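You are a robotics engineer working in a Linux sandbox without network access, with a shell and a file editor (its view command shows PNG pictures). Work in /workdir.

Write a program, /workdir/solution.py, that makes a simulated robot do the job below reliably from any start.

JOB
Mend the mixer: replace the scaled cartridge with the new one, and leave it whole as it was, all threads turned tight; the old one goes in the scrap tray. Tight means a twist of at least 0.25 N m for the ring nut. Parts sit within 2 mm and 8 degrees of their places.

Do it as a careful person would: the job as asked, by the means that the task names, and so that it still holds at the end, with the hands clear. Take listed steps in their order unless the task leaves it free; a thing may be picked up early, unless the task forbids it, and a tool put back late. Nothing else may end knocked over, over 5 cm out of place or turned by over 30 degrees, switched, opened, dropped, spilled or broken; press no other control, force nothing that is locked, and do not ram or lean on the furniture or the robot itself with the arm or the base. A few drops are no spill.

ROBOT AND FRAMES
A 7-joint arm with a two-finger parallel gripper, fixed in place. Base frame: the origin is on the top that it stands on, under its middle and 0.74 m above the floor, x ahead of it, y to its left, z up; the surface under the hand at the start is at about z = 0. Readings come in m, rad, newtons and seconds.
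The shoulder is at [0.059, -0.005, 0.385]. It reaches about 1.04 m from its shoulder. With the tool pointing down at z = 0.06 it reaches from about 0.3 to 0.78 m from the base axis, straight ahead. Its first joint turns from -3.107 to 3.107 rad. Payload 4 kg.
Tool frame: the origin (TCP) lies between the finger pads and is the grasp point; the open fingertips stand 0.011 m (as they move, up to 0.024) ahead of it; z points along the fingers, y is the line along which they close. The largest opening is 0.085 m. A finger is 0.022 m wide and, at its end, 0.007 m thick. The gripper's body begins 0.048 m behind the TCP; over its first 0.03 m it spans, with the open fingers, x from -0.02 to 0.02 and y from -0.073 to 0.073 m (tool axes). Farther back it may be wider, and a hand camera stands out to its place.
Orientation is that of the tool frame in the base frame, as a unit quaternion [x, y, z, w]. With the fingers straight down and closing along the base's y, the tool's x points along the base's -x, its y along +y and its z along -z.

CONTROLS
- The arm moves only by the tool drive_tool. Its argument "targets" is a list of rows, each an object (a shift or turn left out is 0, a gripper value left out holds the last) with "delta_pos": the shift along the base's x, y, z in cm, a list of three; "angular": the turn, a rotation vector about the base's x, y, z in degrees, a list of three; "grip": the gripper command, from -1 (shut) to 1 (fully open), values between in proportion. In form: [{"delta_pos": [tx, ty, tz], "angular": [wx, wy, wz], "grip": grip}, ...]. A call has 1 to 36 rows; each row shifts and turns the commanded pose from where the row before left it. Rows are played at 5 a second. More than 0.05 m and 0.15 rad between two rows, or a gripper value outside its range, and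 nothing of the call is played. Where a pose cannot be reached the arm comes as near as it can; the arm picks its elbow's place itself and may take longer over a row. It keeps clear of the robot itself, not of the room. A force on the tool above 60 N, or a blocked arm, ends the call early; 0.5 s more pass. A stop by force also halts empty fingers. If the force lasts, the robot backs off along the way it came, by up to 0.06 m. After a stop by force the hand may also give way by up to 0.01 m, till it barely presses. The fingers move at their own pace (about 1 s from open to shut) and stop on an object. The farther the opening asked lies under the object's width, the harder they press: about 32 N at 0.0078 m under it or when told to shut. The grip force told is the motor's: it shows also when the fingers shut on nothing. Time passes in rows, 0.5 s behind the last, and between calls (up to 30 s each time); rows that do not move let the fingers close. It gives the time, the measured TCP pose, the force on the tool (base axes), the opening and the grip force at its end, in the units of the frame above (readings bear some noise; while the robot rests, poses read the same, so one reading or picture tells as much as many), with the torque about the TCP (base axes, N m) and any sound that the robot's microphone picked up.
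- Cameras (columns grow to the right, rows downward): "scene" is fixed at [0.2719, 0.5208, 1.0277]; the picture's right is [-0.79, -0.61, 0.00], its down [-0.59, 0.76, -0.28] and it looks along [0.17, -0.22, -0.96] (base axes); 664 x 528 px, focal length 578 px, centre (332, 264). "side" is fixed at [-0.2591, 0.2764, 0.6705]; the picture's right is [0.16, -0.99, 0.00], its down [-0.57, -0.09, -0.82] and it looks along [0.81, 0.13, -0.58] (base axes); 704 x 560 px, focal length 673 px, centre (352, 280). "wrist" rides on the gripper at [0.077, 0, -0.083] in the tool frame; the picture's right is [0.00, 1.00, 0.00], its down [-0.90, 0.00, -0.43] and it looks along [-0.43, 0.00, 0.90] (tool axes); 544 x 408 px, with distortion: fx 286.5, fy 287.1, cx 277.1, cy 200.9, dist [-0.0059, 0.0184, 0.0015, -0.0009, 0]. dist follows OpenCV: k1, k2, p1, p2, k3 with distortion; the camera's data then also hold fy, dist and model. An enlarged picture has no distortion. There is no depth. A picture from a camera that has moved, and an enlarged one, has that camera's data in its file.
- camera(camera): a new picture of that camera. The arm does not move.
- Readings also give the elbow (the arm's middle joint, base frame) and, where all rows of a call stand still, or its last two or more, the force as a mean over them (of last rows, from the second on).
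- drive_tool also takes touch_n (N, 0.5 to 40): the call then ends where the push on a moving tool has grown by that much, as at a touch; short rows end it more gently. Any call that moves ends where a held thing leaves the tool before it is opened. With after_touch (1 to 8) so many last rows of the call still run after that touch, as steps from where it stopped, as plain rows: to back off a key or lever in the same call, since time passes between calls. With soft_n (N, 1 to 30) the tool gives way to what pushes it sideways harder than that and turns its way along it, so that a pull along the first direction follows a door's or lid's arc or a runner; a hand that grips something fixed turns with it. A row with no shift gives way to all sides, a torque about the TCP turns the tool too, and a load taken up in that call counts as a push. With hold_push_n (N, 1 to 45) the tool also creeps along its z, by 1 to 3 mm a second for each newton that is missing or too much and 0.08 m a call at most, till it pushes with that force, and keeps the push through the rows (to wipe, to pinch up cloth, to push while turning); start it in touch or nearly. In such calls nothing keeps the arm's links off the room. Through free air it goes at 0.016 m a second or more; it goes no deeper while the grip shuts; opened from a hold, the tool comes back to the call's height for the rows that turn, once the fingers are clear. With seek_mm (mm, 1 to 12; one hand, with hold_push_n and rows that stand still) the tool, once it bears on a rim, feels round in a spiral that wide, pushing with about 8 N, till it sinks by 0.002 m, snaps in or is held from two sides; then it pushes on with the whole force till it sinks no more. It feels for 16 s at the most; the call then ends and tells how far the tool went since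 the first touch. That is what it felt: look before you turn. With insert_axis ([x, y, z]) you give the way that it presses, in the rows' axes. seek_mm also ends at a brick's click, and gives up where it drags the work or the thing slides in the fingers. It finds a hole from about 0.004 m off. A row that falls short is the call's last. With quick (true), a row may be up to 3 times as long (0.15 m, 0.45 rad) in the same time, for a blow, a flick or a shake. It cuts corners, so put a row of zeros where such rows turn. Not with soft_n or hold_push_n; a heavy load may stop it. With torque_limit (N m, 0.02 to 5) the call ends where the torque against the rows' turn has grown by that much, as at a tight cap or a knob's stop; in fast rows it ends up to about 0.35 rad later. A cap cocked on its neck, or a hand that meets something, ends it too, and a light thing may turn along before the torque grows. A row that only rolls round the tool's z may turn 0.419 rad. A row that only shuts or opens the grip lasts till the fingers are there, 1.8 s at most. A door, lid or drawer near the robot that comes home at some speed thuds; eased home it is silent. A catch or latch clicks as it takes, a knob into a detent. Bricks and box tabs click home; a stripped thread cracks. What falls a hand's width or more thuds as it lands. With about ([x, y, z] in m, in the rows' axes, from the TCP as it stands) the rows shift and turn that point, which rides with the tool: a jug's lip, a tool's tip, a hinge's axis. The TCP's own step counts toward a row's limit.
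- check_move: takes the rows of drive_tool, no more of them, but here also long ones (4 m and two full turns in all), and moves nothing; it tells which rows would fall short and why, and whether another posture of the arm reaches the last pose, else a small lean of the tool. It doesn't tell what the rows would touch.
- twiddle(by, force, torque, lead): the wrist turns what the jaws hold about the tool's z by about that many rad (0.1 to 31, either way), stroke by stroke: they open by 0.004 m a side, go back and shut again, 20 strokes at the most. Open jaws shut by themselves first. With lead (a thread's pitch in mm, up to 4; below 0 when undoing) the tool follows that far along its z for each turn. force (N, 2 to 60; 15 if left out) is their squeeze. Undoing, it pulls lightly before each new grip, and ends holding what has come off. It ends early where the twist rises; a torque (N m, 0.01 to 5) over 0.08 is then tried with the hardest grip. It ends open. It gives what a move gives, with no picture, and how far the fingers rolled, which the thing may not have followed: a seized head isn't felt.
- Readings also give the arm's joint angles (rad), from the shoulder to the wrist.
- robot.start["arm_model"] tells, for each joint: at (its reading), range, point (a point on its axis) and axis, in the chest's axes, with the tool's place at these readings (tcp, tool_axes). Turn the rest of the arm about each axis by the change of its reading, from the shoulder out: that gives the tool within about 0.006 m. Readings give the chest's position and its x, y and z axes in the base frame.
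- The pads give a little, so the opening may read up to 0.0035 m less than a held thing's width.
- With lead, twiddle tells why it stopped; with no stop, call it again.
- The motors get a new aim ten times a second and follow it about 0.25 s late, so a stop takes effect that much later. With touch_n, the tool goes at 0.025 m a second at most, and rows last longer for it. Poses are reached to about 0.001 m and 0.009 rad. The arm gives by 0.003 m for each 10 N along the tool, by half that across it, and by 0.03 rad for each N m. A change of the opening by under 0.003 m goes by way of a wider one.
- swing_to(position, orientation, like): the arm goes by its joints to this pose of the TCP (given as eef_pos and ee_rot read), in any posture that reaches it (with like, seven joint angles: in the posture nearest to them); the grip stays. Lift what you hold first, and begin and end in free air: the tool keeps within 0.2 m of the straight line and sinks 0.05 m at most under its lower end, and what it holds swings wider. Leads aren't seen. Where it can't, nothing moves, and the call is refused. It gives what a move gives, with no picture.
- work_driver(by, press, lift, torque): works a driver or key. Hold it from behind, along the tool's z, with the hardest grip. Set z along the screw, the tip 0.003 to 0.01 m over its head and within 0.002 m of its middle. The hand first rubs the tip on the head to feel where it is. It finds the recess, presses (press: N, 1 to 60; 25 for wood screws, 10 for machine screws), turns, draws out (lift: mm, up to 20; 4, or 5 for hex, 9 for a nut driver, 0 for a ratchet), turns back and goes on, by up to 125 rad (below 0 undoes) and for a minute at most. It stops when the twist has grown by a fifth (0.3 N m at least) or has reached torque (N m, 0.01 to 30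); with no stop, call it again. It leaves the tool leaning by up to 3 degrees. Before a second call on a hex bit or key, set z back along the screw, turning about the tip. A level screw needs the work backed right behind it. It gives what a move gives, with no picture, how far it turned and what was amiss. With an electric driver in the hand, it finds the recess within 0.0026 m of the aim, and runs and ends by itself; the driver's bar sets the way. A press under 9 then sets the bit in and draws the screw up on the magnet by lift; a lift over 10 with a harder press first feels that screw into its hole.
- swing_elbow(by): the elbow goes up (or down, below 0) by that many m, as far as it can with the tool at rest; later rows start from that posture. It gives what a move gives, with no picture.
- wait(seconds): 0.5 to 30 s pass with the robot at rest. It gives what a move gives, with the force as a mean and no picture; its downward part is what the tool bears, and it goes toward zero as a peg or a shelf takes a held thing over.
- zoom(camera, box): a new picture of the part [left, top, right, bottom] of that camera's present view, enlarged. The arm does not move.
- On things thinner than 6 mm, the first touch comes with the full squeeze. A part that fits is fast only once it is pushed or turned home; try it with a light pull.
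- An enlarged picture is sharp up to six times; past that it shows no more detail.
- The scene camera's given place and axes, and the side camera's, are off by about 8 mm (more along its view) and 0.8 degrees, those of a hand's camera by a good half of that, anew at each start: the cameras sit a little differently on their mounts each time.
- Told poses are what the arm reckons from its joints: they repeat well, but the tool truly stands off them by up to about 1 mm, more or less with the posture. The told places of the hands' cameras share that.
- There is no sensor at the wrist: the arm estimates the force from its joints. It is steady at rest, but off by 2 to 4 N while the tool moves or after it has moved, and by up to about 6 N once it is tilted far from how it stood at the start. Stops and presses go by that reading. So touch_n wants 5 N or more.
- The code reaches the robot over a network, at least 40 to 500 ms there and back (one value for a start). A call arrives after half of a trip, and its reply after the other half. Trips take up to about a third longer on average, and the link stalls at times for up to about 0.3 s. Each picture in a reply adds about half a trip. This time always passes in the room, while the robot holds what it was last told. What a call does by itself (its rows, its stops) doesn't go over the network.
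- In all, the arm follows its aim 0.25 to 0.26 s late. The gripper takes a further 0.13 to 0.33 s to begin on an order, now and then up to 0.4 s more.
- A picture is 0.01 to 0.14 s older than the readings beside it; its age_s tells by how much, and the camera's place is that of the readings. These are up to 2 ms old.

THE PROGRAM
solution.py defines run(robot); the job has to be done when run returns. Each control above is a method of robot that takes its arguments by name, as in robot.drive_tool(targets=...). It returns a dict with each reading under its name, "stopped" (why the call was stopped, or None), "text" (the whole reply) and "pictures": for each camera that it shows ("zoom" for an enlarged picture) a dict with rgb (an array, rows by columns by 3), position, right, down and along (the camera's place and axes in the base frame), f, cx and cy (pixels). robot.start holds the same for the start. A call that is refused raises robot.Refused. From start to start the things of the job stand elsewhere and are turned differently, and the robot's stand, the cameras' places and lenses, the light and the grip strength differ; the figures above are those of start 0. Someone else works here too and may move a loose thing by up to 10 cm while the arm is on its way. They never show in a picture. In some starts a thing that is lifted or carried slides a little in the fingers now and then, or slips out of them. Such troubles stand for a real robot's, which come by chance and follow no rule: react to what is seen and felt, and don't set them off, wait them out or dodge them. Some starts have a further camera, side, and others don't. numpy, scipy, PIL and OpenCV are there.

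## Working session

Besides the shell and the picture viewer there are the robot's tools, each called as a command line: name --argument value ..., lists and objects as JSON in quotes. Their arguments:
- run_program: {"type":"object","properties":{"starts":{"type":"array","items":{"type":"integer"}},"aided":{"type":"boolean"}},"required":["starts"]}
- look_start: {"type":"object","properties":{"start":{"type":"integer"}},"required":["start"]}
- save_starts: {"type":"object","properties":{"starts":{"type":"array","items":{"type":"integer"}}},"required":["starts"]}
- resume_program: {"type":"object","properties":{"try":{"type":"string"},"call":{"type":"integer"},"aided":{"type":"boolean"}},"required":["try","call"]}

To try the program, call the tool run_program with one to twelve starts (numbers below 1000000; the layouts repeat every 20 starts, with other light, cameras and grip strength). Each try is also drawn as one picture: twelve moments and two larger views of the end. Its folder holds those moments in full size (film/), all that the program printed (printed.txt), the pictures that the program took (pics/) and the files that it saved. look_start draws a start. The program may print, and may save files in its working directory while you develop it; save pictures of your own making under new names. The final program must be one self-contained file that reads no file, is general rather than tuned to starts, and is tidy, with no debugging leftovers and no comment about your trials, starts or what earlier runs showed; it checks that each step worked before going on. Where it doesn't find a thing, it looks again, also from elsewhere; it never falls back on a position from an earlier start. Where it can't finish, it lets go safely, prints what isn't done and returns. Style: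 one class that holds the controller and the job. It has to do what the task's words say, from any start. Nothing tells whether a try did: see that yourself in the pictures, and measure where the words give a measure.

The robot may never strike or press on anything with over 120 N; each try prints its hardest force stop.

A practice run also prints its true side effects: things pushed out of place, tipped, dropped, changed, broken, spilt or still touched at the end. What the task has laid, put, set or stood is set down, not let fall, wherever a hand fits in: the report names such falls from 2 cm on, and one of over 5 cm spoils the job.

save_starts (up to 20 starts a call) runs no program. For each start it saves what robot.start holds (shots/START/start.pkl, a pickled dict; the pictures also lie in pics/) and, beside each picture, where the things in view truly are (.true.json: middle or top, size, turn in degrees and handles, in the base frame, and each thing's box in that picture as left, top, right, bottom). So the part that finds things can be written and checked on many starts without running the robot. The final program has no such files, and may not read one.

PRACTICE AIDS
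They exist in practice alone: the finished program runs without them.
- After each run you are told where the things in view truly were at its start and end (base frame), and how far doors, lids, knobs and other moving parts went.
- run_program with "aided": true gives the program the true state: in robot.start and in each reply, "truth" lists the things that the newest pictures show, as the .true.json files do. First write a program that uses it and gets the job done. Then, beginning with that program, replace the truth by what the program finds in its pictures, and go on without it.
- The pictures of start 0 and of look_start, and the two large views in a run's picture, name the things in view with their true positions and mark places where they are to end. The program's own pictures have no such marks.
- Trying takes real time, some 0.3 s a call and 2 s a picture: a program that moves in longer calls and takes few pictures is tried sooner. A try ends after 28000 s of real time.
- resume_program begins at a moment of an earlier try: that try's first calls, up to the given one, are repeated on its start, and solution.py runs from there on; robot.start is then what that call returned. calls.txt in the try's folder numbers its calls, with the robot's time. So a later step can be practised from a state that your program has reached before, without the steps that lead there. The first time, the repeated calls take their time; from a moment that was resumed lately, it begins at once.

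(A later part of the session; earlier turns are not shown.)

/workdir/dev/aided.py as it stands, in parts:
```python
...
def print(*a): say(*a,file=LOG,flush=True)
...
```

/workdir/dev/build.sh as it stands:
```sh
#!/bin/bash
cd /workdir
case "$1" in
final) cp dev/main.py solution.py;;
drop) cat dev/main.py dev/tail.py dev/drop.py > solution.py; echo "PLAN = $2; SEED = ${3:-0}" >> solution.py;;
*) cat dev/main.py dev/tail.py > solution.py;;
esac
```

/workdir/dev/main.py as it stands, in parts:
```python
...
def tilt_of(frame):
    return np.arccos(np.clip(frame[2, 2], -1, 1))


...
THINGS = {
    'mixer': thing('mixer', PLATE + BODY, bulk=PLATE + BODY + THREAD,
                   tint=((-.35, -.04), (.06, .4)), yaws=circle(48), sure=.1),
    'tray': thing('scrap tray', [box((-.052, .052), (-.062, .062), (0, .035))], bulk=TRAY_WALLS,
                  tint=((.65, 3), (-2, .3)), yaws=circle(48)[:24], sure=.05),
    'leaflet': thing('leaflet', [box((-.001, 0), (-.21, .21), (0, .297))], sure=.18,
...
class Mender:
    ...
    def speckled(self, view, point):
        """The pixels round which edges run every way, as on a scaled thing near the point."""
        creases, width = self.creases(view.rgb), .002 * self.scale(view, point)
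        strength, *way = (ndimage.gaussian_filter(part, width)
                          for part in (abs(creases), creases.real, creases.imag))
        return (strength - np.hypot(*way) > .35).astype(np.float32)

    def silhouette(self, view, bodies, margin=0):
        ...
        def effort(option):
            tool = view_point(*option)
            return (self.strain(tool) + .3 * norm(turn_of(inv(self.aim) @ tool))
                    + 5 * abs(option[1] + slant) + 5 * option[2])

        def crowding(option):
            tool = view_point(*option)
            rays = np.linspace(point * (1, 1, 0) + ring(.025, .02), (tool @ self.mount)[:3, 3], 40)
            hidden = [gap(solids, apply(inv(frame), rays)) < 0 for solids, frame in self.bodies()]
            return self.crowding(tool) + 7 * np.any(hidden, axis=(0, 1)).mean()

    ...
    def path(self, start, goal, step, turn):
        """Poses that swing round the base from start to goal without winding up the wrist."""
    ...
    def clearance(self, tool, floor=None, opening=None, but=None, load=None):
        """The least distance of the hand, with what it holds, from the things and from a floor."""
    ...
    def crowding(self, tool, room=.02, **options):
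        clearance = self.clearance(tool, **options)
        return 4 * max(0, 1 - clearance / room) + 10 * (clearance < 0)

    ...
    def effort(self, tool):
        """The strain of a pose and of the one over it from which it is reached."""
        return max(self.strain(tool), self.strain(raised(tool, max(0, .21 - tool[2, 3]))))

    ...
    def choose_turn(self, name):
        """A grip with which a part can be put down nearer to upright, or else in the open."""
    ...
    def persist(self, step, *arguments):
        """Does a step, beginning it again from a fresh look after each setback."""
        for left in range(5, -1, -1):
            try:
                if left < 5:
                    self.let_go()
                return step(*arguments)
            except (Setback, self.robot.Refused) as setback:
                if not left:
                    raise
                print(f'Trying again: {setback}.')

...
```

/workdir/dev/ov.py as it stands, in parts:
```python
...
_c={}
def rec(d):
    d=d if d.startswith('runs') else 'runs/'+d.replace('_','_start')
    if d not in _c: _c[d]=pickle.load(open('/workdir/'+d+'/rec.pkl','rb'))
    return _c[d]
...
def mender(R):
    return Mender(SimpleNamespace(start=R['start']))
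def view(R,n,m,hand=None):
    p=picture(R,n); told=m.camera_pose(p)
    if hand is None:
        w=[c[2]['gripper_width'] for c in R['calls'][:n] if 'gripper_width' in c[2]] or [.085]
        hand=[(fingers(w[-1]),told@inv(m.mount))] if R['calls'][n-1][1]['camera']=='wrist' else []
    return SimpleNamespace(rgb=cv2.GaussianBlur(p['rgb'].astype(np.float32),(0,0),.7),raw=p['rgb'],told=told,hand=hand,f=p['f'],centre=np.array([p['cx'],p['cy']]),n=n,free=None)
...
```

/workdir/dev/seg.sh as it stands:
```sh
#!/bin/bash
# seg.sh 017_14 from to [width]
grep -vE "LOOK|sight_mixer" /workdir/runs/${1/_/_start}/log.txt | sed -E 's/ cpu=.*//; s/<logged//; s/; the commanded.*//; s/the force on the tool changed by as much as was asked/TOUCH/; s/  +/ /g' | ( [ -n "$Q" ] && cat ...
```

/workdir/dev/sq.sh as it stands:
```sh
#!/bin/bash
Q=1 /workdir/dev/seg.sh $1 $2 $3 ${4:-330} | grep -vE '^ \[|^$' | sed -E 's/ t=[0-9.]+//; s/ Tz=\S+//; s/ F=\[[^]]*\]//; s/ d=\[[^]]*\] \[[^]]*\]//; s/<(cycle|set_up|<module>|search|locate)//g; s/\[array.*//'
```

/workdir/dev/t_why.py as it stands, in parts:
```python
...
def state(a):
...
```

View /workdir/pics/o.png

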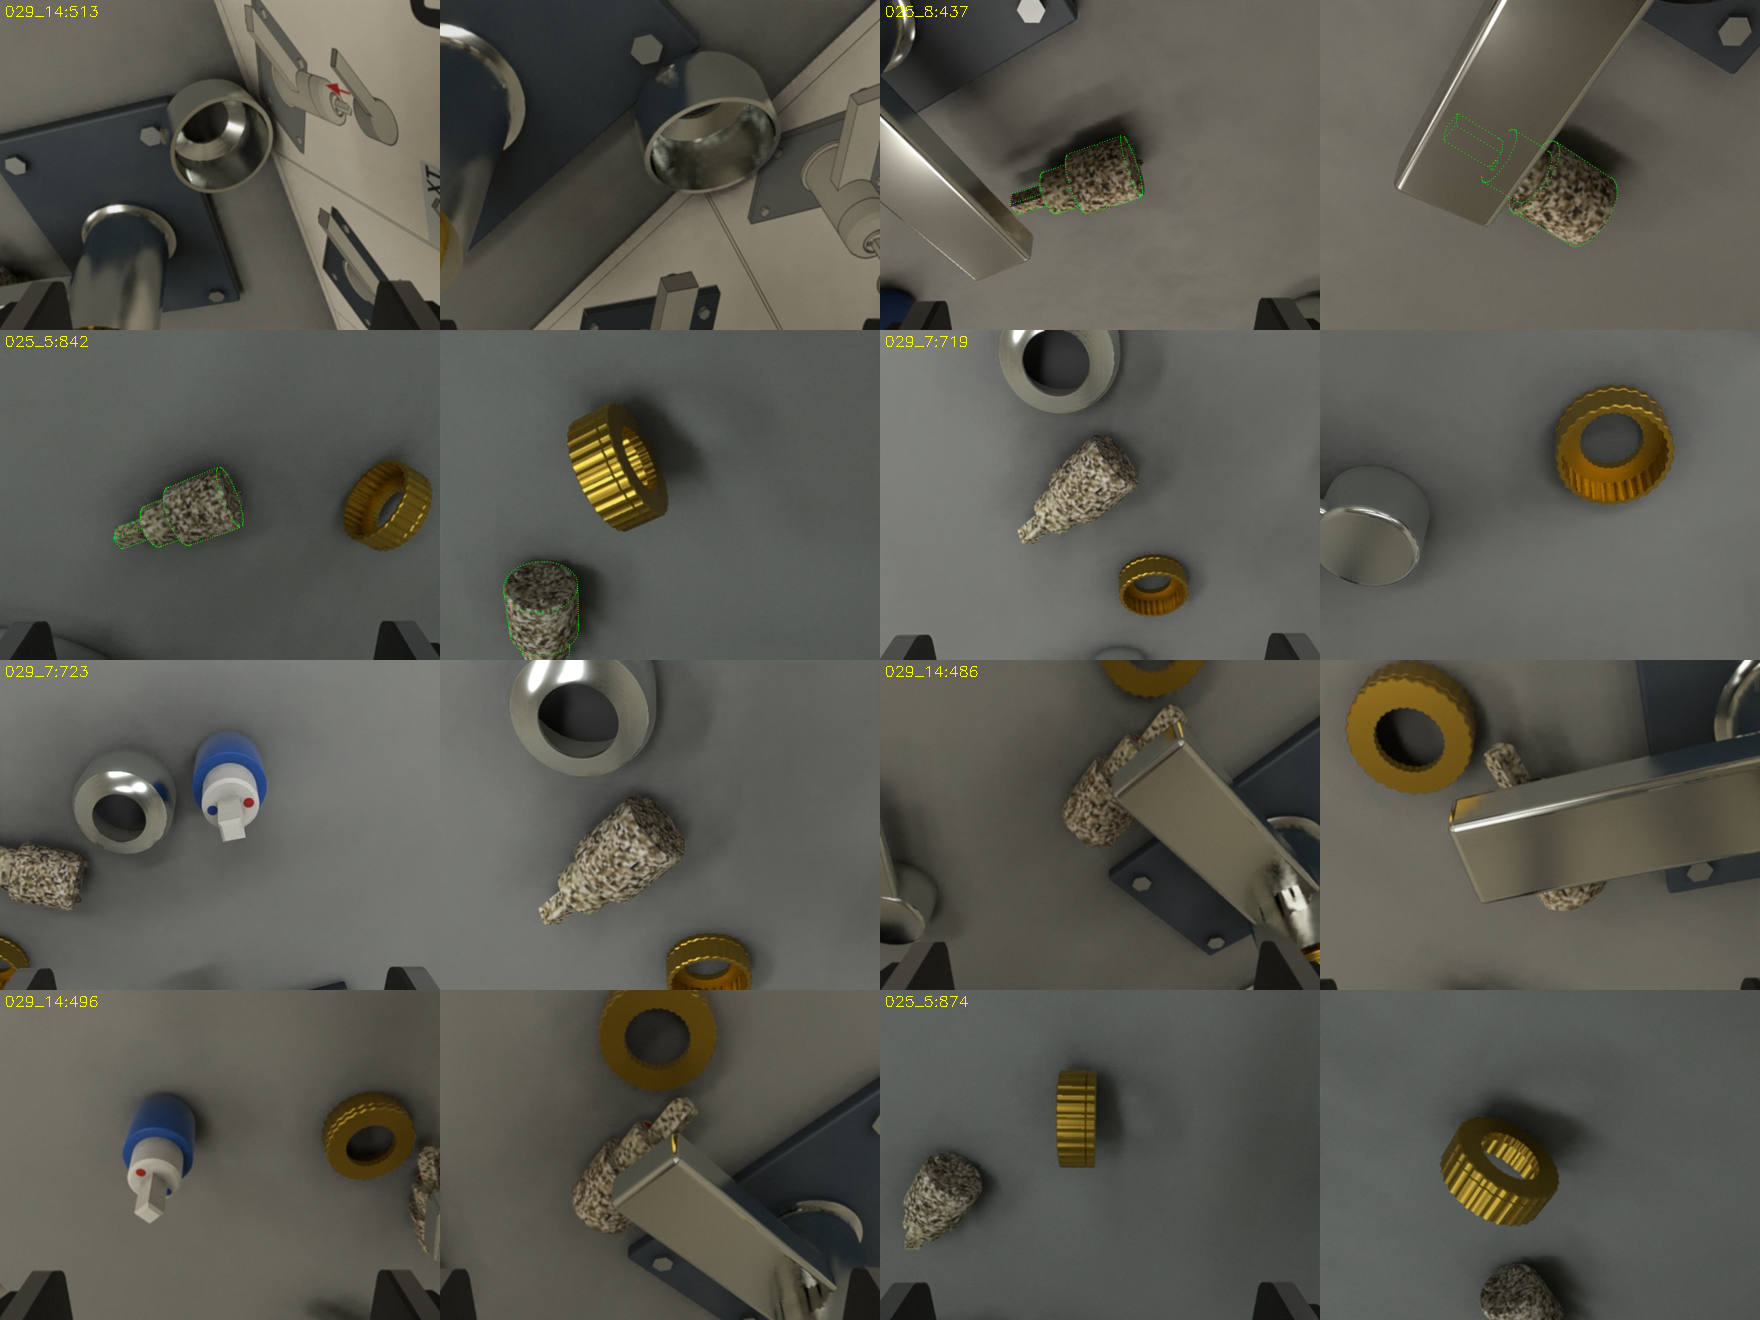

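```bash
cd /workdir; export OMP_NUM_THREADS=1; cat > /tmp/sp2.py <<'E'
import sys,glob; sys.path.insert(0,'/workdir/dev')
from ov import *
import ov
out=[]
for d in sorted(glob.glob('/workdir/runs/02[48]_start*'))+sorted(glob.glob('/workdir/runs/02[59]_start*')):
    d=d[9:]; R=rec(d); m=mender(R); row=[]
    F=[f for f in R['fits'] if f['name']==['old'] and f['who'].startswith(('confirm','check_hold','still_there')) and f['score']>.12]
    seen=set()
    for f in F:
        n=f['views'][0]
        if n in seen: continue
        seen.add(n); f=max([g for g in F if g['views'][0]==n],key=lambda g:g['score'])
        v=view(R,n,m); m.trim=inv(v.told)@f['eyes'][0]
        area=m.silhouette(v,[(THINGS['old'].shape,f['pose'])])&~m.silhouette(v,list(f['covers'])+v.hand,4)
        # emulate coarser zoom
        s=m.speckled(v,f['pose'][:3,3])
        row.append(f"{f['who'][:2]}{s[area].mean() if area.any() else -1:.2f}")
    print(d,*row[:9]); ov._c.clear()
E
python /tmp/sp2.py
```

```text
runs/024_start44 ch0.97 co0.95
runs/024_start45 ch0.92 co0.95
runs/024_start46 ch0.92 co0.95
runs/024_start47 ch0.95 co0.95
runs/024_start48 ch0.95 co0.96
runs/024_start49 ch0.92 co0.96
runs/024_start50 ch0.97 co0.97
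runs/024_start51 ch0.95 co0.95
runs/024_start52 ch0.97 ch0.99 st0.96 st0.97 co0.97 co0.98 ch0.96 co0.97
runs/024_start53 ch0.94 co0.97
runs/024_start54 ch0.94 co0.96
runs/024_start55 ch0.92 co0.95
runs/028_start56 ch0.94 co0.93
runs/028_start57 ch0.90 co0.99
runs/028_start58 ch0.92 co0.95
runs/028_start59 ch0.95 co0.93
runs/028_start60 ch0.92 co0.94
runs/028_start61 ch0.95 co0.93
runs/028_start62 ch0.94 co0.94
runs/028_start63 ch0.94 co0.95
runs/028_start64 ch0.96 co0.97
runs/028_start65 ch0.96 co0.98
runs/028_start66 ch0.90 co0.94
runs/028_start67 ch0.94 co0.94
runs/025_start10
runs/025_start14
runs/025_start5 ch0.95 st0.95 co0.95 co0.94 co0.98 co0.97 ch0.99 co0.98 co0.96
runs/025_start7
runs/025_start8 ch0.95 st0.96 co0.96 co0.96 co0.97 co0.96 ch0.97 co0.97 co0.96
runs/025_start9
runs/029_start10 ch0.96 st0.95 co0.95 co0.95 co0.97 co0.95 co0.97 co0.98 ch0.96
runs/029_start14 ch0.95 st0.95 co0.95 co0.94
runs/029_start5 ch0.95 st0.94 co0.94 co0.95 co0.95 co0.95 co0.99 co0.99
runs/029_start7 ch0.98 ch0.96 st0.95 co0.94 co0.95 ch0.95 st0.95 co0.95 co0.95
runs/029_start8 ch0.95 st0.95 co0.96 co0.96 co0.98 co0.99 ch0.97 st0.96
runs/029_start9 ch0.95 st0.94 co0.95 co0.95
```

```bash
cd /workdir; sed -i 's/for left in range(5, -1, -1):/for left in range(7, -1, -1):/; s/if left < 5:/if left < 7:/' dev/main.py; dev/build.sh dev; python -c "import solution" ; rm -f log.txt
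```

```text
(no output)
```

run_program --starts '[68,69,70,71,72,73,74,75,76,77,78,79]' --aided true

```text
start 68: the program ran to its end; ended at 483 s after 271 calls; force stops 0; side effects: none; picture: runs/030_start68/film.png
truly, at the start (base frame, m): new cartridge middle [0.226, 0.805, 0.04], turned 21.0 degrees; tap lever middle [0.244, 0.55, 0.146], turned 90.0 degrees; dome cover middle [0.21, 0.55, 0.114], turned 90.0 degrees; mixer scrap top [0.25, 0.28, 0.004], turned 90.0 degrees; scrap tray middle [0.25, 0.28, 0.018], turned 90.0 degrees
truly, at the end (base frame, m): new cartridge middle [0.21, 0.55, 0.114], turned 90.0 degrees; tap lever middle [0.244, 0.551, 0.146], turned 91.0 degrees; dome cover middle [0.21, 0.55, 0.114], turned 89.0 degrees; scaled cartridge middle [0.25, 0.283, 0.044], turned 60.0 degrees; mixer scrap top [0.25, 0.28, 0.004], turned 90.0 degrees; leaflet middle [-0.042, 0.566, 0.133], turned 81.0 degrees; scrap tray middle [0.25, 0.28, 0.018], turned 90.0 degrees
The mixer is mended.

start 69: the program ran to its end; ended at 474 s after 274 calls; force stops 0; side effects: none; picture: runs/030_start69/film.png
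truly, at the start (base frame, m): new cartridge middle [0.377, 0.124, 0.04], turned -89.0 degrees; tap lever middle [0.55, 0.093, 0.146], turned 180.0 degrees; dome cover middle [0.55, 0.06, 0.114], turned 180.0 degrees; mixer scrap top [0.82, 0.1, 0.004], turned 180.0 degrees
truly, at the end (base frame, m): new cartridge middle [0.55, 0.059, 0.114], turned -179.0 degrees; tap lever middle [0.549, 0.093, 0.146], turned -180.0 degrees; dome cover middle [0.55, 0.06, 0.114], turned 180.0 degrees; scaled cartridge middle [0.802, 0.099, 0.044], turned 180.0 degrees; mixer scrap top [0.82, 0.1, 0.004], turned -180.0 degrees; leaflet middle [0.508, -0.147, 0.133], turned 177.0 degrees; scrap tray middle [0.82, 0.1, 0.018], turned -180.0 degrees
The mixer is mended.

start 70: the program ran to its end; ended at 499 s after 269 calls; force stops 0; side effects: none; picture: runs/030_start70/film.png
truly, at the start (base frame, m): new cartridge middle [0.334, 0.049, 0.04], turned -20.0 degrees; tap lever middle [0.5, -0.057, 0.146], turned 180.0 degrees; dome cover middle [0.5, -0.09, 0.114], turned 180.0 degrees; mixer scrap top [0.77, -0.05, 0.004], turned 180.0 degrees; leaflet middle [0.421, -0.284, 0.133], turned -177.0 degrees
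truly, at the end (base frame, m): new cartridge middle [0.5, -0.09, 0.114], turned -180.0 degrees; tap lever middle [0.5, -0.056, 0.146], turned 179.0 degrees; dome cover middle [0.5, -0.09, 0.114], turned 179.0 degrees; scaled cartridge middle [0.752, -0.048, 0.044], turned -180.0 degrees; mixer scrap top [0.77, -0.05, 0.004], turned 180.0 degrees; leaflet middle [0.421, -0.284, 0.133], turned -177.0 degrees; scrap tray middle [0.77, -0.05, 0.018], turned 180.0 degrees
The mixer is mended.

start 71: the program ran to its end; ended at 471 s after 276 calls; force stops 0; side effects: none; picture: runs/030_start71/film.png
truly, at the start (base frame, m): new cartridge middle [0.311, -0.028, 0.04], turned -10.0 degrees; tap lever middle [0.45, -0.057, 0.146], turned 180.0 degrees; dome cover middle [0.45, -0.09, 0.114], turned 180.0 degrees; mixer scrap top [0.72, -0.05, 0.004], turned 180.0 degrees; leaflet middle [0.448, -0.385, 0.133], turned 176.0 degrees
truly, at the end (base frame, m): new cartridge middle [0.45, -0.089, 0.114], turned 180.0 degrees; tap lever middle [0.451, -0.056, 0.146], turned 179.0 degrees; dome cover middle [0.45, -0.09, 0.114], turned 180.0 degrees; scaled cartridge middle [0.709, -0.047, 0.044], turned -180.0 degrees; mixer scrap top [0.72, -0.05, 0.004], turned -180.0 degrees; leaflet middle [0.448, -0.385, 0.133], turned 176.0 degrees; scrap tray middle [0.72, -0.05, 0.018], turned -180.0 degrees
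The mixer is mended.

start 72: the program ran to its end; ended at 514 s after 280 calls; force stops 0; side effects: none; picture: runs/030_start72/film.png
truly, at the start (base frame, m): new cartridge middle [0.509, 0.176, 0.04], turned 54.0 degrees; tap lever middle [0.55, -0.007, 0.146], turned 180.0 degrees; dome cover middle [0.55, -0.04, 0.114], turned 180.0 degrees; mixer scrap top [0.82, 0.0, 0.004], turned 180.0 degrees; leaflet middle [0.43, -0.225, 0.133], turned 177.0 degrees
truly, at the end (base frame, m): new cartridge middle [0.55, -0.04, 0.114], turned -179.0 degrees; tap lever middle [0.55, -0.006, 0.146], turned 180.0 degrees; dome cover middle [0.55, -0.04, 0.114], turned 178.0 degrees; scaled cartridge middle [0.803, -0.003, 0.044], turned 180.0 degrees; mixer scrap top [0.82, 0.0, 0.004], turned -180.0 degrees; leaflet middle [0.43, -0.225, 0.133], turned 177.0 degrees; scrap tray middle [0.82, 0.0, 0.018], turned -180.0 degrees
The mixer is mended.

start 73: the program ran to its end; ended at 453 s after 269 calls; force stops 0; side effects: none; picture: runs/030_start73/film.png
truly, at the start (base frame, m): new cartridge middle [0.409, 0.101, 0.04], turned 77.0 degrees; tap lever middle [0.55, 0.043, 0.146], turned 180.0 degrees; dome cover middle [0.55, 0.01, 0.114], turned 180.0 degrees; mixer scrap top [0.82, 0.05, 0.004], turned 180.0 degrees
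truly, at the end (base frame, m): new cartridge middle [0.55, 0.01, 0.114], turned 179.0 degrees; tap lever middle [0.549, 0.043, 0.146], turned -179.0 degrees; dome cover middle [0.55, 0.01, 0.114], turned 171.0 degrees; scaled cartridge middle [0.802, 0.049, 0.044], turned 180.0 degrees; mixer scrap top [0.82, 0.05, 0.004], turned 180.0 degrees; leaflet middle [0.571, -0.193, 0.133], turned -166.0 degrees; scrap tray middle [0.82, 0.05, 0.018], turned 180.0 degrees
The mixer is mended.

start 74: the program ran to its end; ended at 464 s after 291 calls; force stops 0; side effects: none; picture: runs/030_start74/film.png
truly, at the start (base frame, m): new cartridge middle [0.222, 0.178, 0.04], turned -50.0 degrees; tap lever middle [0.358, 0.349, 0.146], turned -135.0 degrees; dome cover middle [0.382, 0.325, 0.114], turned -135.0 degrees; mixer scrap top [0.545, 0.544, 0.004], turned -135.0 degrees; leaflet middle [0.496, 0.146, 0.133], turned -128.0 degrees; scrap tray middle [0.545, 0.544, 0.018], turned -135.0 degrees
truly, at the end (base frame, m): new cartridge middle [0.382, 0.326, 0.114], turned -136.0 degrees; tap lever middle [0.359, 0.349, 0.146], turned -135.0 degrees; dome cover middle [0.382, 0.325, 0.114], turned -135.0 degrees; scaled cartridge middle [0.531, 0.532, 0.044], turned -135.0 degrees; mixer scrap top [0.545, 0.544, 0.004], turned -135.0 degrees; leaflet middle [0.496, 0.146, 0.133], turned -128.0 degrees; scrap tray middle [0.545, 0.544, 0.018], turned -135.0 degrees
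The mixer is mended.

start 75: the program ran to its end; ended at 700 s after 290 calls; force stops 0; side effects: none; picture: runs/030_start75/film.png
truly, at the start (base frame, m): new cartridge middle [0.335, 0.078, 0.04], turned 157.0 degrees; tap lever middle [0.55, -0.107, 0.146], turned 180.0 degrees; dome cover middle [0.55, -0.14, 0.114], turned 180.0 degrees; mixer scrap top [0.82, -0.1, 0.004], turned 180.0 degrees
truly, at the end (base frame, m): new cartridge middle [0.55, -0.141, 0.115], turned -180.0 degrees; tap lever middle [0.709, 0.03, 0.016], turned 87.0 degrees; ring nut middle [0.735, 0.059, 0.024], turned 153.0 degrees; dome cover middle [0.526, 0.109, 0.016], turned -150.0 degrees; scaled cartridge middle [0.803, -0.099, 0.044], turned 180.0 degrees; mixer scrap top [0.82, -0.1, 0.004], turned 180.0 degrees; scrap tray middle [0.82, -0.1, 0.018], turned 180.0 degrees; leaflet middle [0.583, -0.36, 0.133], turned -179.0 degrees
Trying again: the new cartridge slipped out.
Trying again: the ring nut slipped out.
Trying again: the ring nut cannot be gripped where it lies.
Trying again: the ring nut cannot be gripped where it lies.
Trying again: the ring nut cannot be gripped where it lies.
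Trying again: the ring nut cannot be gripped where it lies.
Trying again: the ring nut cannot be gripped where it lies.
Trying again: the ring nut cannot be gripped where it lies.
Stopped, as the ring nut cannot be gripped where it lies. Not done: fitting the ring nut, fitting the dome cover, fitting the lever.

start 76: the program ran to its end; ended at 469 s after 273 calls; force stops 0; side effects: none; picture: runs/030_start76/film.png
truly, at the start (base frame, m): new cartridge middle [0.456, 0.067, 0.04], turned 115.0 degrees; tap lever middle [0.45, -0.107, 0.146], turned 180.0 degrees; dome cover middle [0.45, -0.14, 0.114], turned 180.0 degrees; mixer scrap top [0.72, -0.1, 0.004], turned 180.0 degrees; leaflet middle [0.483, -0.36, 0.133], turned -168.0 degrees; scrap tray middle [0.72, -0.1, 0.018], turned 180.0 degrees
truly, at the end (base frame, m): new cartridge middle [0.45, -0.139, 0.114], turned -179.0 degrees; tap lever middle [0.449, -0.106, 0.146], turned -179.0 degrees; dome cover middle [0.45, -0.14, 0.114], turned -178.0 degrees; scaled cartridge middle [0.703, -0.099, 0.044], turned 165.0 degrees; mixer scrap top [0.72, -0.1, 0.004], turned -180.0 degrees; leaflet middle [0.483, -0.36, 0.133], turned -168.0 degrees; scrap tray middle [0.72, -0.1, 0.018], turned -180.0 degrees
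The mixer is mended.

start 77: the program ran to its end; ended at 550 s after 287 calls; force stops 0; side effects: none; picture: runs/030_start77/film.png
truly, at the start (base frame, m): new cartridge middle [0.191, 0.313, 0.04], turned 108.0 degrees; tap lever middle [0.156, 0.55, 0.146], turned -90.0 degrees; dome cover middle [0.19, 0.55, 0.114], turned -90.0 degrees; mixer scrap top [0.15, 0.82, 0.004], turned -90.0 degrees; leaflet middle [0.401, 0.675, 0.133], turned -99.0 degrees
truly, at the end (base frame, m): new cartridge middle [0.19, 0.551, 0.114], turned -90.0 degrees; tap lever middle [0.157, 0.551, 0.146], turned -91.0 degrees; dome cover middle [0.19, 0.55, 0.114], turned -88.0 degrees; scaled cartridge middle [0.148, 0.801, 0.044], turned -90.0 degrees; mixer scrap top [0.15, 0.82, 0.004], turned -90.0 degrees; leaflet middle [0.401, 0.675, 0.133], turned -99.0 degrees; scrap tray middle [0.15, 0.82, 0.018], turned -90.0 degrees
The mixer is mended.

start 78: the program ran to its end; ended at 751 s after 341 calls; force stops 0; side effects: none; picture: runs/030_start78/film.png
truly, at the start (base frame, m): new cartridge middle [0.423, -0.13, 0.04], turned 17.0 degrees; tap lever middle [0.55, -0.057, 0.146], turned 180.0 degrees; dome cover middle [0.55, -0.09, 0.114], turned 180.0 degrees; mixer scrap top [0.82, -0.05, 0.004], turned 180.0 degrees
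truly, at the end (base frame, m): new cartridge middle [0.55, -0.091, 0.114], turned 180.0 degrees; tap lever middle [0.55, -0.057, 0.146], turned 179.0 degrees; dome cover middle [0.55, -0.09, 0.114], turned -64.0 degrees; scaled cartridge middle [0.803, -0.049, 0.044], turned -180.0 degrees; mixer scrap top [0.82, -0.05, 0.004], turned 180.0 degrees; leaflet middle [0.424, -0.342, 0.133], turned -163.0 degrees; scrap tray middle [0.82, -0.05, 0.018], turned 180.0 degrees
Trying again: the new cartridge slipped out.
Trying again: the dome cover is no longer where it was.
The mixer is mended.

start 79: the program ran to its end; ended at 548 s after 295 calls; force stops 0; side effects: none; picture: runs/030_start79/film.png
truly, at the start (base frame, m): new cartridge middle [0.279, 0.095, 0.04], turned 69.0 degrees; tap lever middle [0.45, 0.093, 0.146], turned 180.0 degrees; dome cover middle [0.45, 0.06, 0.114], turned 180.0 degrees; mixer scrap top [0.72, 0.1, 0.004], turned 180.0 degrees; leaflet middle [0.412, -0.25, 0.133], turned 177.0 degrees
truly, at the end (base frame, m): new cartridge middle [0.45, 0.06, 0.114], turned 180.0 degrees; tap lever middle [0.45, 0.094, 0.146], turned -179.0 degrees; dome cover middle [0.45, 0.06, 0.114], turned -180.0 degrees; scaled cartridge middle [0.704, 0.095, 0.044], turned -165.0 degrees; mixer scrap top [0.72, 0.1, 0.004], turned -180.0 degrees; leaflet middle [0.412, -0.25, 0.133], turned 177.0 degrees; scrap tray middle [0.72, 0.1, 0.018], turned -180.0 degrees
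Trying again: the ring nut is no longer where it was.
The mixer is mended.
```

```bash
cd /workdir; export OMP_NUM_THREADS=1; grep -n -E 'STEP|SETBACK|TURN|EXAMINE|REFUSED' runs/030_start75/log.txt | cut -c1-200; cat dev/t_why.py; grep -E 'LOOK examine' runs/030_start75/log.txt | head
```

```text
1:STEP survey
30:STEP find_loose
49:STEP take_off lever
79:STEP take_off dome
109:STEP take_off nut
170:STEP scrap
211:STEP put_on new
234:SETBACK the new cartridge slipped out
238:STEP put_on new
290:EXAMINE new [0.3466 0.0751 0.02  ] True true [0.34, 0.077, 0.04] 0
324:STEP put_on nut
345:SETBACK the ring nut slipped out
349:STEP put_on nut
449:EXAMINE nut [0.7273 0.0617 0.02  ] True true [0.735, 0.059, 0.024] 99
450:SETBACK the ring nut cannot be gripped where it lies
454:STEP put_on nut
555:EXAMINE nut [0.7269 0.0648 0.02  ] True true [0.735, 0.059, 0.024] 99
556:SETBACK the ring nut cannot be gripped where it lies
560:STEP put_on nut
661:EXAMINE nut [0.7264 0.0649 0.02  ] True true [0.735, 0.059, 0.024] 99
662:SETBACK the ring nut cannot be gripped where it lies
666:STEP put_on nut
766:EXAMINE nut [0.7256 0.0655 0.02  ] True true [0.735, 0.059, 0.024] 99
767:SETBACK the ring nut cannot be gripped where it lies
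771:STEP put_on nut
867:EXAMINE nut [0.7265 0.0658 0.02  ] True true [0.735, 0.059, 0.024] 99
868:SETBACK the ring nut cannot be gripped where it lies
872:STEP put_on nut
972:EXAMINE nut [0.7278 0.0651 0.02  ] True true [0.735, 0.059, 0.024] 99
973:SETBACK the ring nut cannot be gripped where it lies
977:STEP put_on nut
1075:EXAMINE nut [0.7246 0.066  0.02  ] True true [0.735, 0.059, 0.024] 99
1076:SETBACK the ring nut cannot be gripped where it lies
1077:STEP let_go
"""t_why.py run:view ... replay the grip planner in the state of that examine"""
import sys,time,collections; sys.path.insert(0,'/workdir/dev')
from ov import *
np.set_printoptions(precision=3,suppress=True,linewidth=200)
def state(a):
    d,n=a.split(':'); n=int(n); R=rec(d); m=mender(R)
    f=[f for f in R['fits'] if f['views']==[n]][-1]; name=f['name'][0]
    m.trim=inv(view(R,n,m).told)@f['eyes'][0]
    for s,fr in f['covers']:
        for k,i in THINGS.items():
            if len(i.bulk)==len(s) and str(vars(i.bulk[0]))[:60]==str(vars(s[0]))[:60] and k!=name and k not in m.at: m.at[k]=fr; break
    m.at[name]=f['pose']; m.overviews=[view(R,1,m)]
    m.mounted={k for k,fr in m.at.items() if fr[2,3]>.07}
    return R,m,name,f,n
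if __name__=='__main__':
  ims=[];L=[]
  for a in sys.argv[1:]:
    R,m,name,f,n=state(a); print(a,name,{k:v[:3,3] for k,v in m.at.items()})
    G=list(m.side_grips(name)); out=[]
    for e,g,w,*_ in G:
        T=m.at[name]@g; out.append((m.clearance(T,None,w,name),m.clearance(T,None,w+.018,name),w,np.degrees(np.arctan2(T[2,0],-T[2,2])),e))
    print(len(G),'grips; best',np.array(sorted(out,reverse=True)[:3]))
    try: t=time.time(); g=m.choose_turn(name); print('chosen',g.width,g.effort,m.hindrance(name,g.pose,g.width+.018),np.degrees(tilt_of(g.rest)),time.time()-t)
    except Setback as e: print(e)
    v=view(R,n,m); ims.append(draw(m,v,m.eye(v),f['solids'],f['pose'],f['covers'])); L.append(a)
  save(ims,L,'/workdir/pics/o.png',4,440)
156 LOOK examine<examine<search  f 570
158 LOOK examine<examine<search  f 692
201 LOOK examine<examine<search  f 680
203 LOOK examine<examine<search  f 905
213 LOOK examine<examine<search  f 683
218 LOOK examine<examine<search  f 921
228 LOOK examine<examine<search  f 683
233 LOOK examine<examine<search  f 921
243 LOOK examine<examine<search  f 683
247 LOOK examine<examine<search  f 910
```

```bash
cd /workdir; export OMP_NUM_THREADS=1; python dev/t_why.py 030_75:201 030_75:203; dev/sq.sh 030_75 185 200 | cut -c1-220
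```

```text
030_75:201 nut {'mixer': array([ 0.55, -0.14,  0.  ]), 'dome': array([0.525, 0.11 , 0.   ]), 'lever': array([0.675, 0.034, 0.   ]), 'old': array([ 0.802, -0.099,  0.004]), 'tray': array([ 0.82, -0.1 ,  0.  ]), 'new': array([ 0.55 , -0.141,  0.075]), 'leaflet': array([ 0.581, -0.265,  0.   ]), 'nut': array([0.73 , 0.051, 0.025])}
301 grips; best [[  0.     -0.003   0.017  10.      2.936]
 [  0.     -0.003   0.017 -10.      3.428]
 [  0.     -0.003   0.017  10.      2.695]]
the ring nut cannot be gripped where it lies
030_75:203 nut {'mixer': array([ 0.55, -0.14,  0.  ]), 'dome': array([0.525, 0.11 , 0.   ]), 'lever': array([0.675, 0.034, 0.   ]), 'old': array([ 0.802, -0.099,  0.004]), 'tray': array([ 0.82, -0.1 ,  0.  ]), 'new': array([ 0.55 , -0.141,  0.075]), 'leaflet': array([ 0.581, -0.265,  0.   ]), 'nut': array([0.73 , 0.052, 0.025])}
301 grips; best [[  0.     -0.003   0.017 -10.      3.429]
 [  0.     -0.003   0.017 -10.      3.191]
 [  0.     -0.003   0.017  10.      2.936]]
the ring nut cannot be gripped where it lies
 FIT 185 confirm<grasp<pick ['nut'] score=0.267 at=[0.6759 0.1588 0. ] err=[-0.1 -1.2 -0.3] yaw=5 tilt=0.0/0
186 set_fingers<take_hold<grasp p=[0.6767 0.1588 0.0242] psi=15.1 lean=0.1 w=0.0469 q=[ 0.34 1.21 0.22 1.06 -0.26 0.9 0.17] 
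187 pick<put_on p=[0.6762 0.1591 0.0585] psi=15.1 lean=0.1 w=0.0469 q=[ 0.36 1.16 0.25 1.07 -0.28 0.95 0.18] 
188 hop<seat<put_on p=[0.6763 0.1592 0.1456] psi=15.1 lean=0.0 w=0.0469 q=[ 0.36 1.03 0.26 1.05 -0.25 1.09 0.16] 
189 hop<seat<put_on p=[0.6751 0.1513 0.1472] psi=14.4 lean=0.0 w=0.0 q=[ 0.35 1.02 0.26 1.06 -0.25 1.09 0.15] stopped in row 2: the held thing left the tool
SETBACK the ring nut slipped out
190 set_fingers<let_go p=[0.6744 0.1546 0.1466] psi=14.6 lean=0.0 w=0.07 q=[ 0.35 1.02 0.26 1.06 -0.25 1.09 0.15] 
191 let_go<_run_code p=[0.6747 0.154 0.1991] psi=14.6 lean=0.0 w=0.07 q=[ 0.35 0.96 0.26 1.02 -0.23 1.19 0.14] 
192 let_go<_run_code p=[0.674 0.1543 0.2592] psi=14.5 lean=0.0 w=0.07 q=[ 0.35 0.9 0.26 0.93 -0.22 1.33 0.12] 
STEP put_on nut
193 hop<sight_leaflet p=[ 0.549 -0.1372 0.3597] psi=30.1 lean=0.4 w=0.07 q=[-0.14 0.51 0.24 1.34 -0.13 1.31 0.9 ] 
194 settle<hop<sight_leaflet p=[ 0.5504 -0.1394 0.3596] psi=30.1 lean=-0.4 w=0.07 q=[-0.13 0.52 0.24 1.32 -0.12 1.32 0.9 ] 
 FIT 195 sight_leaflet ['leaflet'] score=0.259 at=[ 0.5813 -0.265 0. ] 
197 hop<look_out p=[0.6756 0.1527 0.299 ] psi=30.1 lean=-0.5 w=0.07 q=[ 0.32 0.88 0.21 0.83 -0.16 1.45 0.36] 
198 settle<hop<look_out p=[0.6754 0.1505 0.3009] psi=29.5 lean=0.1 w=0.07 q=[ 0.31 0.87 0.21 0.85 -0.17 1.43 0.36] 
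200 hop<look_out<examine p=[0.7024 0.1053 0.1629] psi=119.8 lean=-17.3 w=0.07 q=[0.32 0.99 0.06 1.1 0.29 1. 1.64] 
```

View /workdir/pics/o.png

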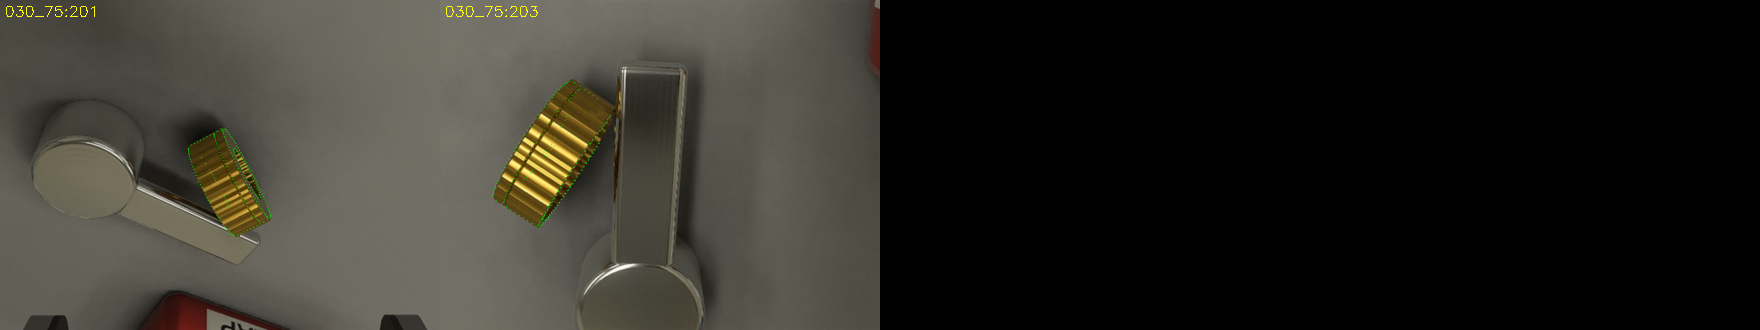

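```bash
cd /workdir; export OMP_NUM_THREADS=1; cat > /tmp/w.py <<'E'
import sys; sys.path.insert(0,'/workdir/dev')
from t_why import *
R,m,name,f,n=state('030_75:203')
orig=m.roomiest
def ro(options,effort,crowding):
    rows=[(effort(o)+crowding(o),effort(o),o.width,m.clearance(m.at[name]@o.pose,None,o.width,name),m.clearance(m.at[name]@o.pose,None,o.width+.018,name),np.degrees(tilt_of(o.rest)),*(m.at[name]@o.pose)[:3,3]) for o in options]
    print(len(rows)); print(np.array(sorted(rows)[:10])); print(np.array(sorted(rows,key=lambda r:-r[3])[:5])); return orig(options,effort,crowding)
m.roomiest=ro
try: m.choose_turn(name)
except Setback as e: print(e)
E
python /tmp/w.py
```

```text
271
[[58.571 13.306  0.046 -0.009 -0.004 90.     0.736  0.062  0.029]
 [58.907 13.642  0.046 -0.006 -0.004 90.     0.739  0.065  0.029]
 [58.929 13.664  0.046 -0.003 -0.004 90.     0.736  0.062  0.035]
 [58.988 13.723  0.046 -0.009 -0.004 90.     0.736  0.062  0.029]
 [59.025 13.76   0.046 -0.001 -0.004 90.     0.734  0.059  0.041]
 [59.105 14.001  0.046 -0.003 -0.003 90.     0.739  0.065  0.035]
 [59.107 13.4    0.046 -0.003 -0.005 90.     0.734  0.059  0.035]
 [59.263 14.359  0.046 -0.001 -0.003 90.     0.739  0.065  0.041]
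 [59.266 14.001  0.046 -0.001 -0.004 90.     0.732  0.055  0.041]
 [59.288 14.023  0.046 -0.001 -0.004 90.     0.736  0.062  0.041]]
[[60.769 15.757  0.017  0.    -0.003 90.     0.73   0.065  0.04 ]
 [61.007 15.996  0.017  0.    -0.003 90.     0.727  0.067  0.039]
 [60.513 15.502  0.017  0.    -0.003 90.     0.727  0.067  0.039]
 [60.273 15.261  0.017  0.    -0.003 90.     0.73   0.065  0.04 ]
 [61.177 16.165  0.017 -0.    -0.003 90.     0.728  0.066  0.038]]
the ring nut cannot be gripped where it lies
```

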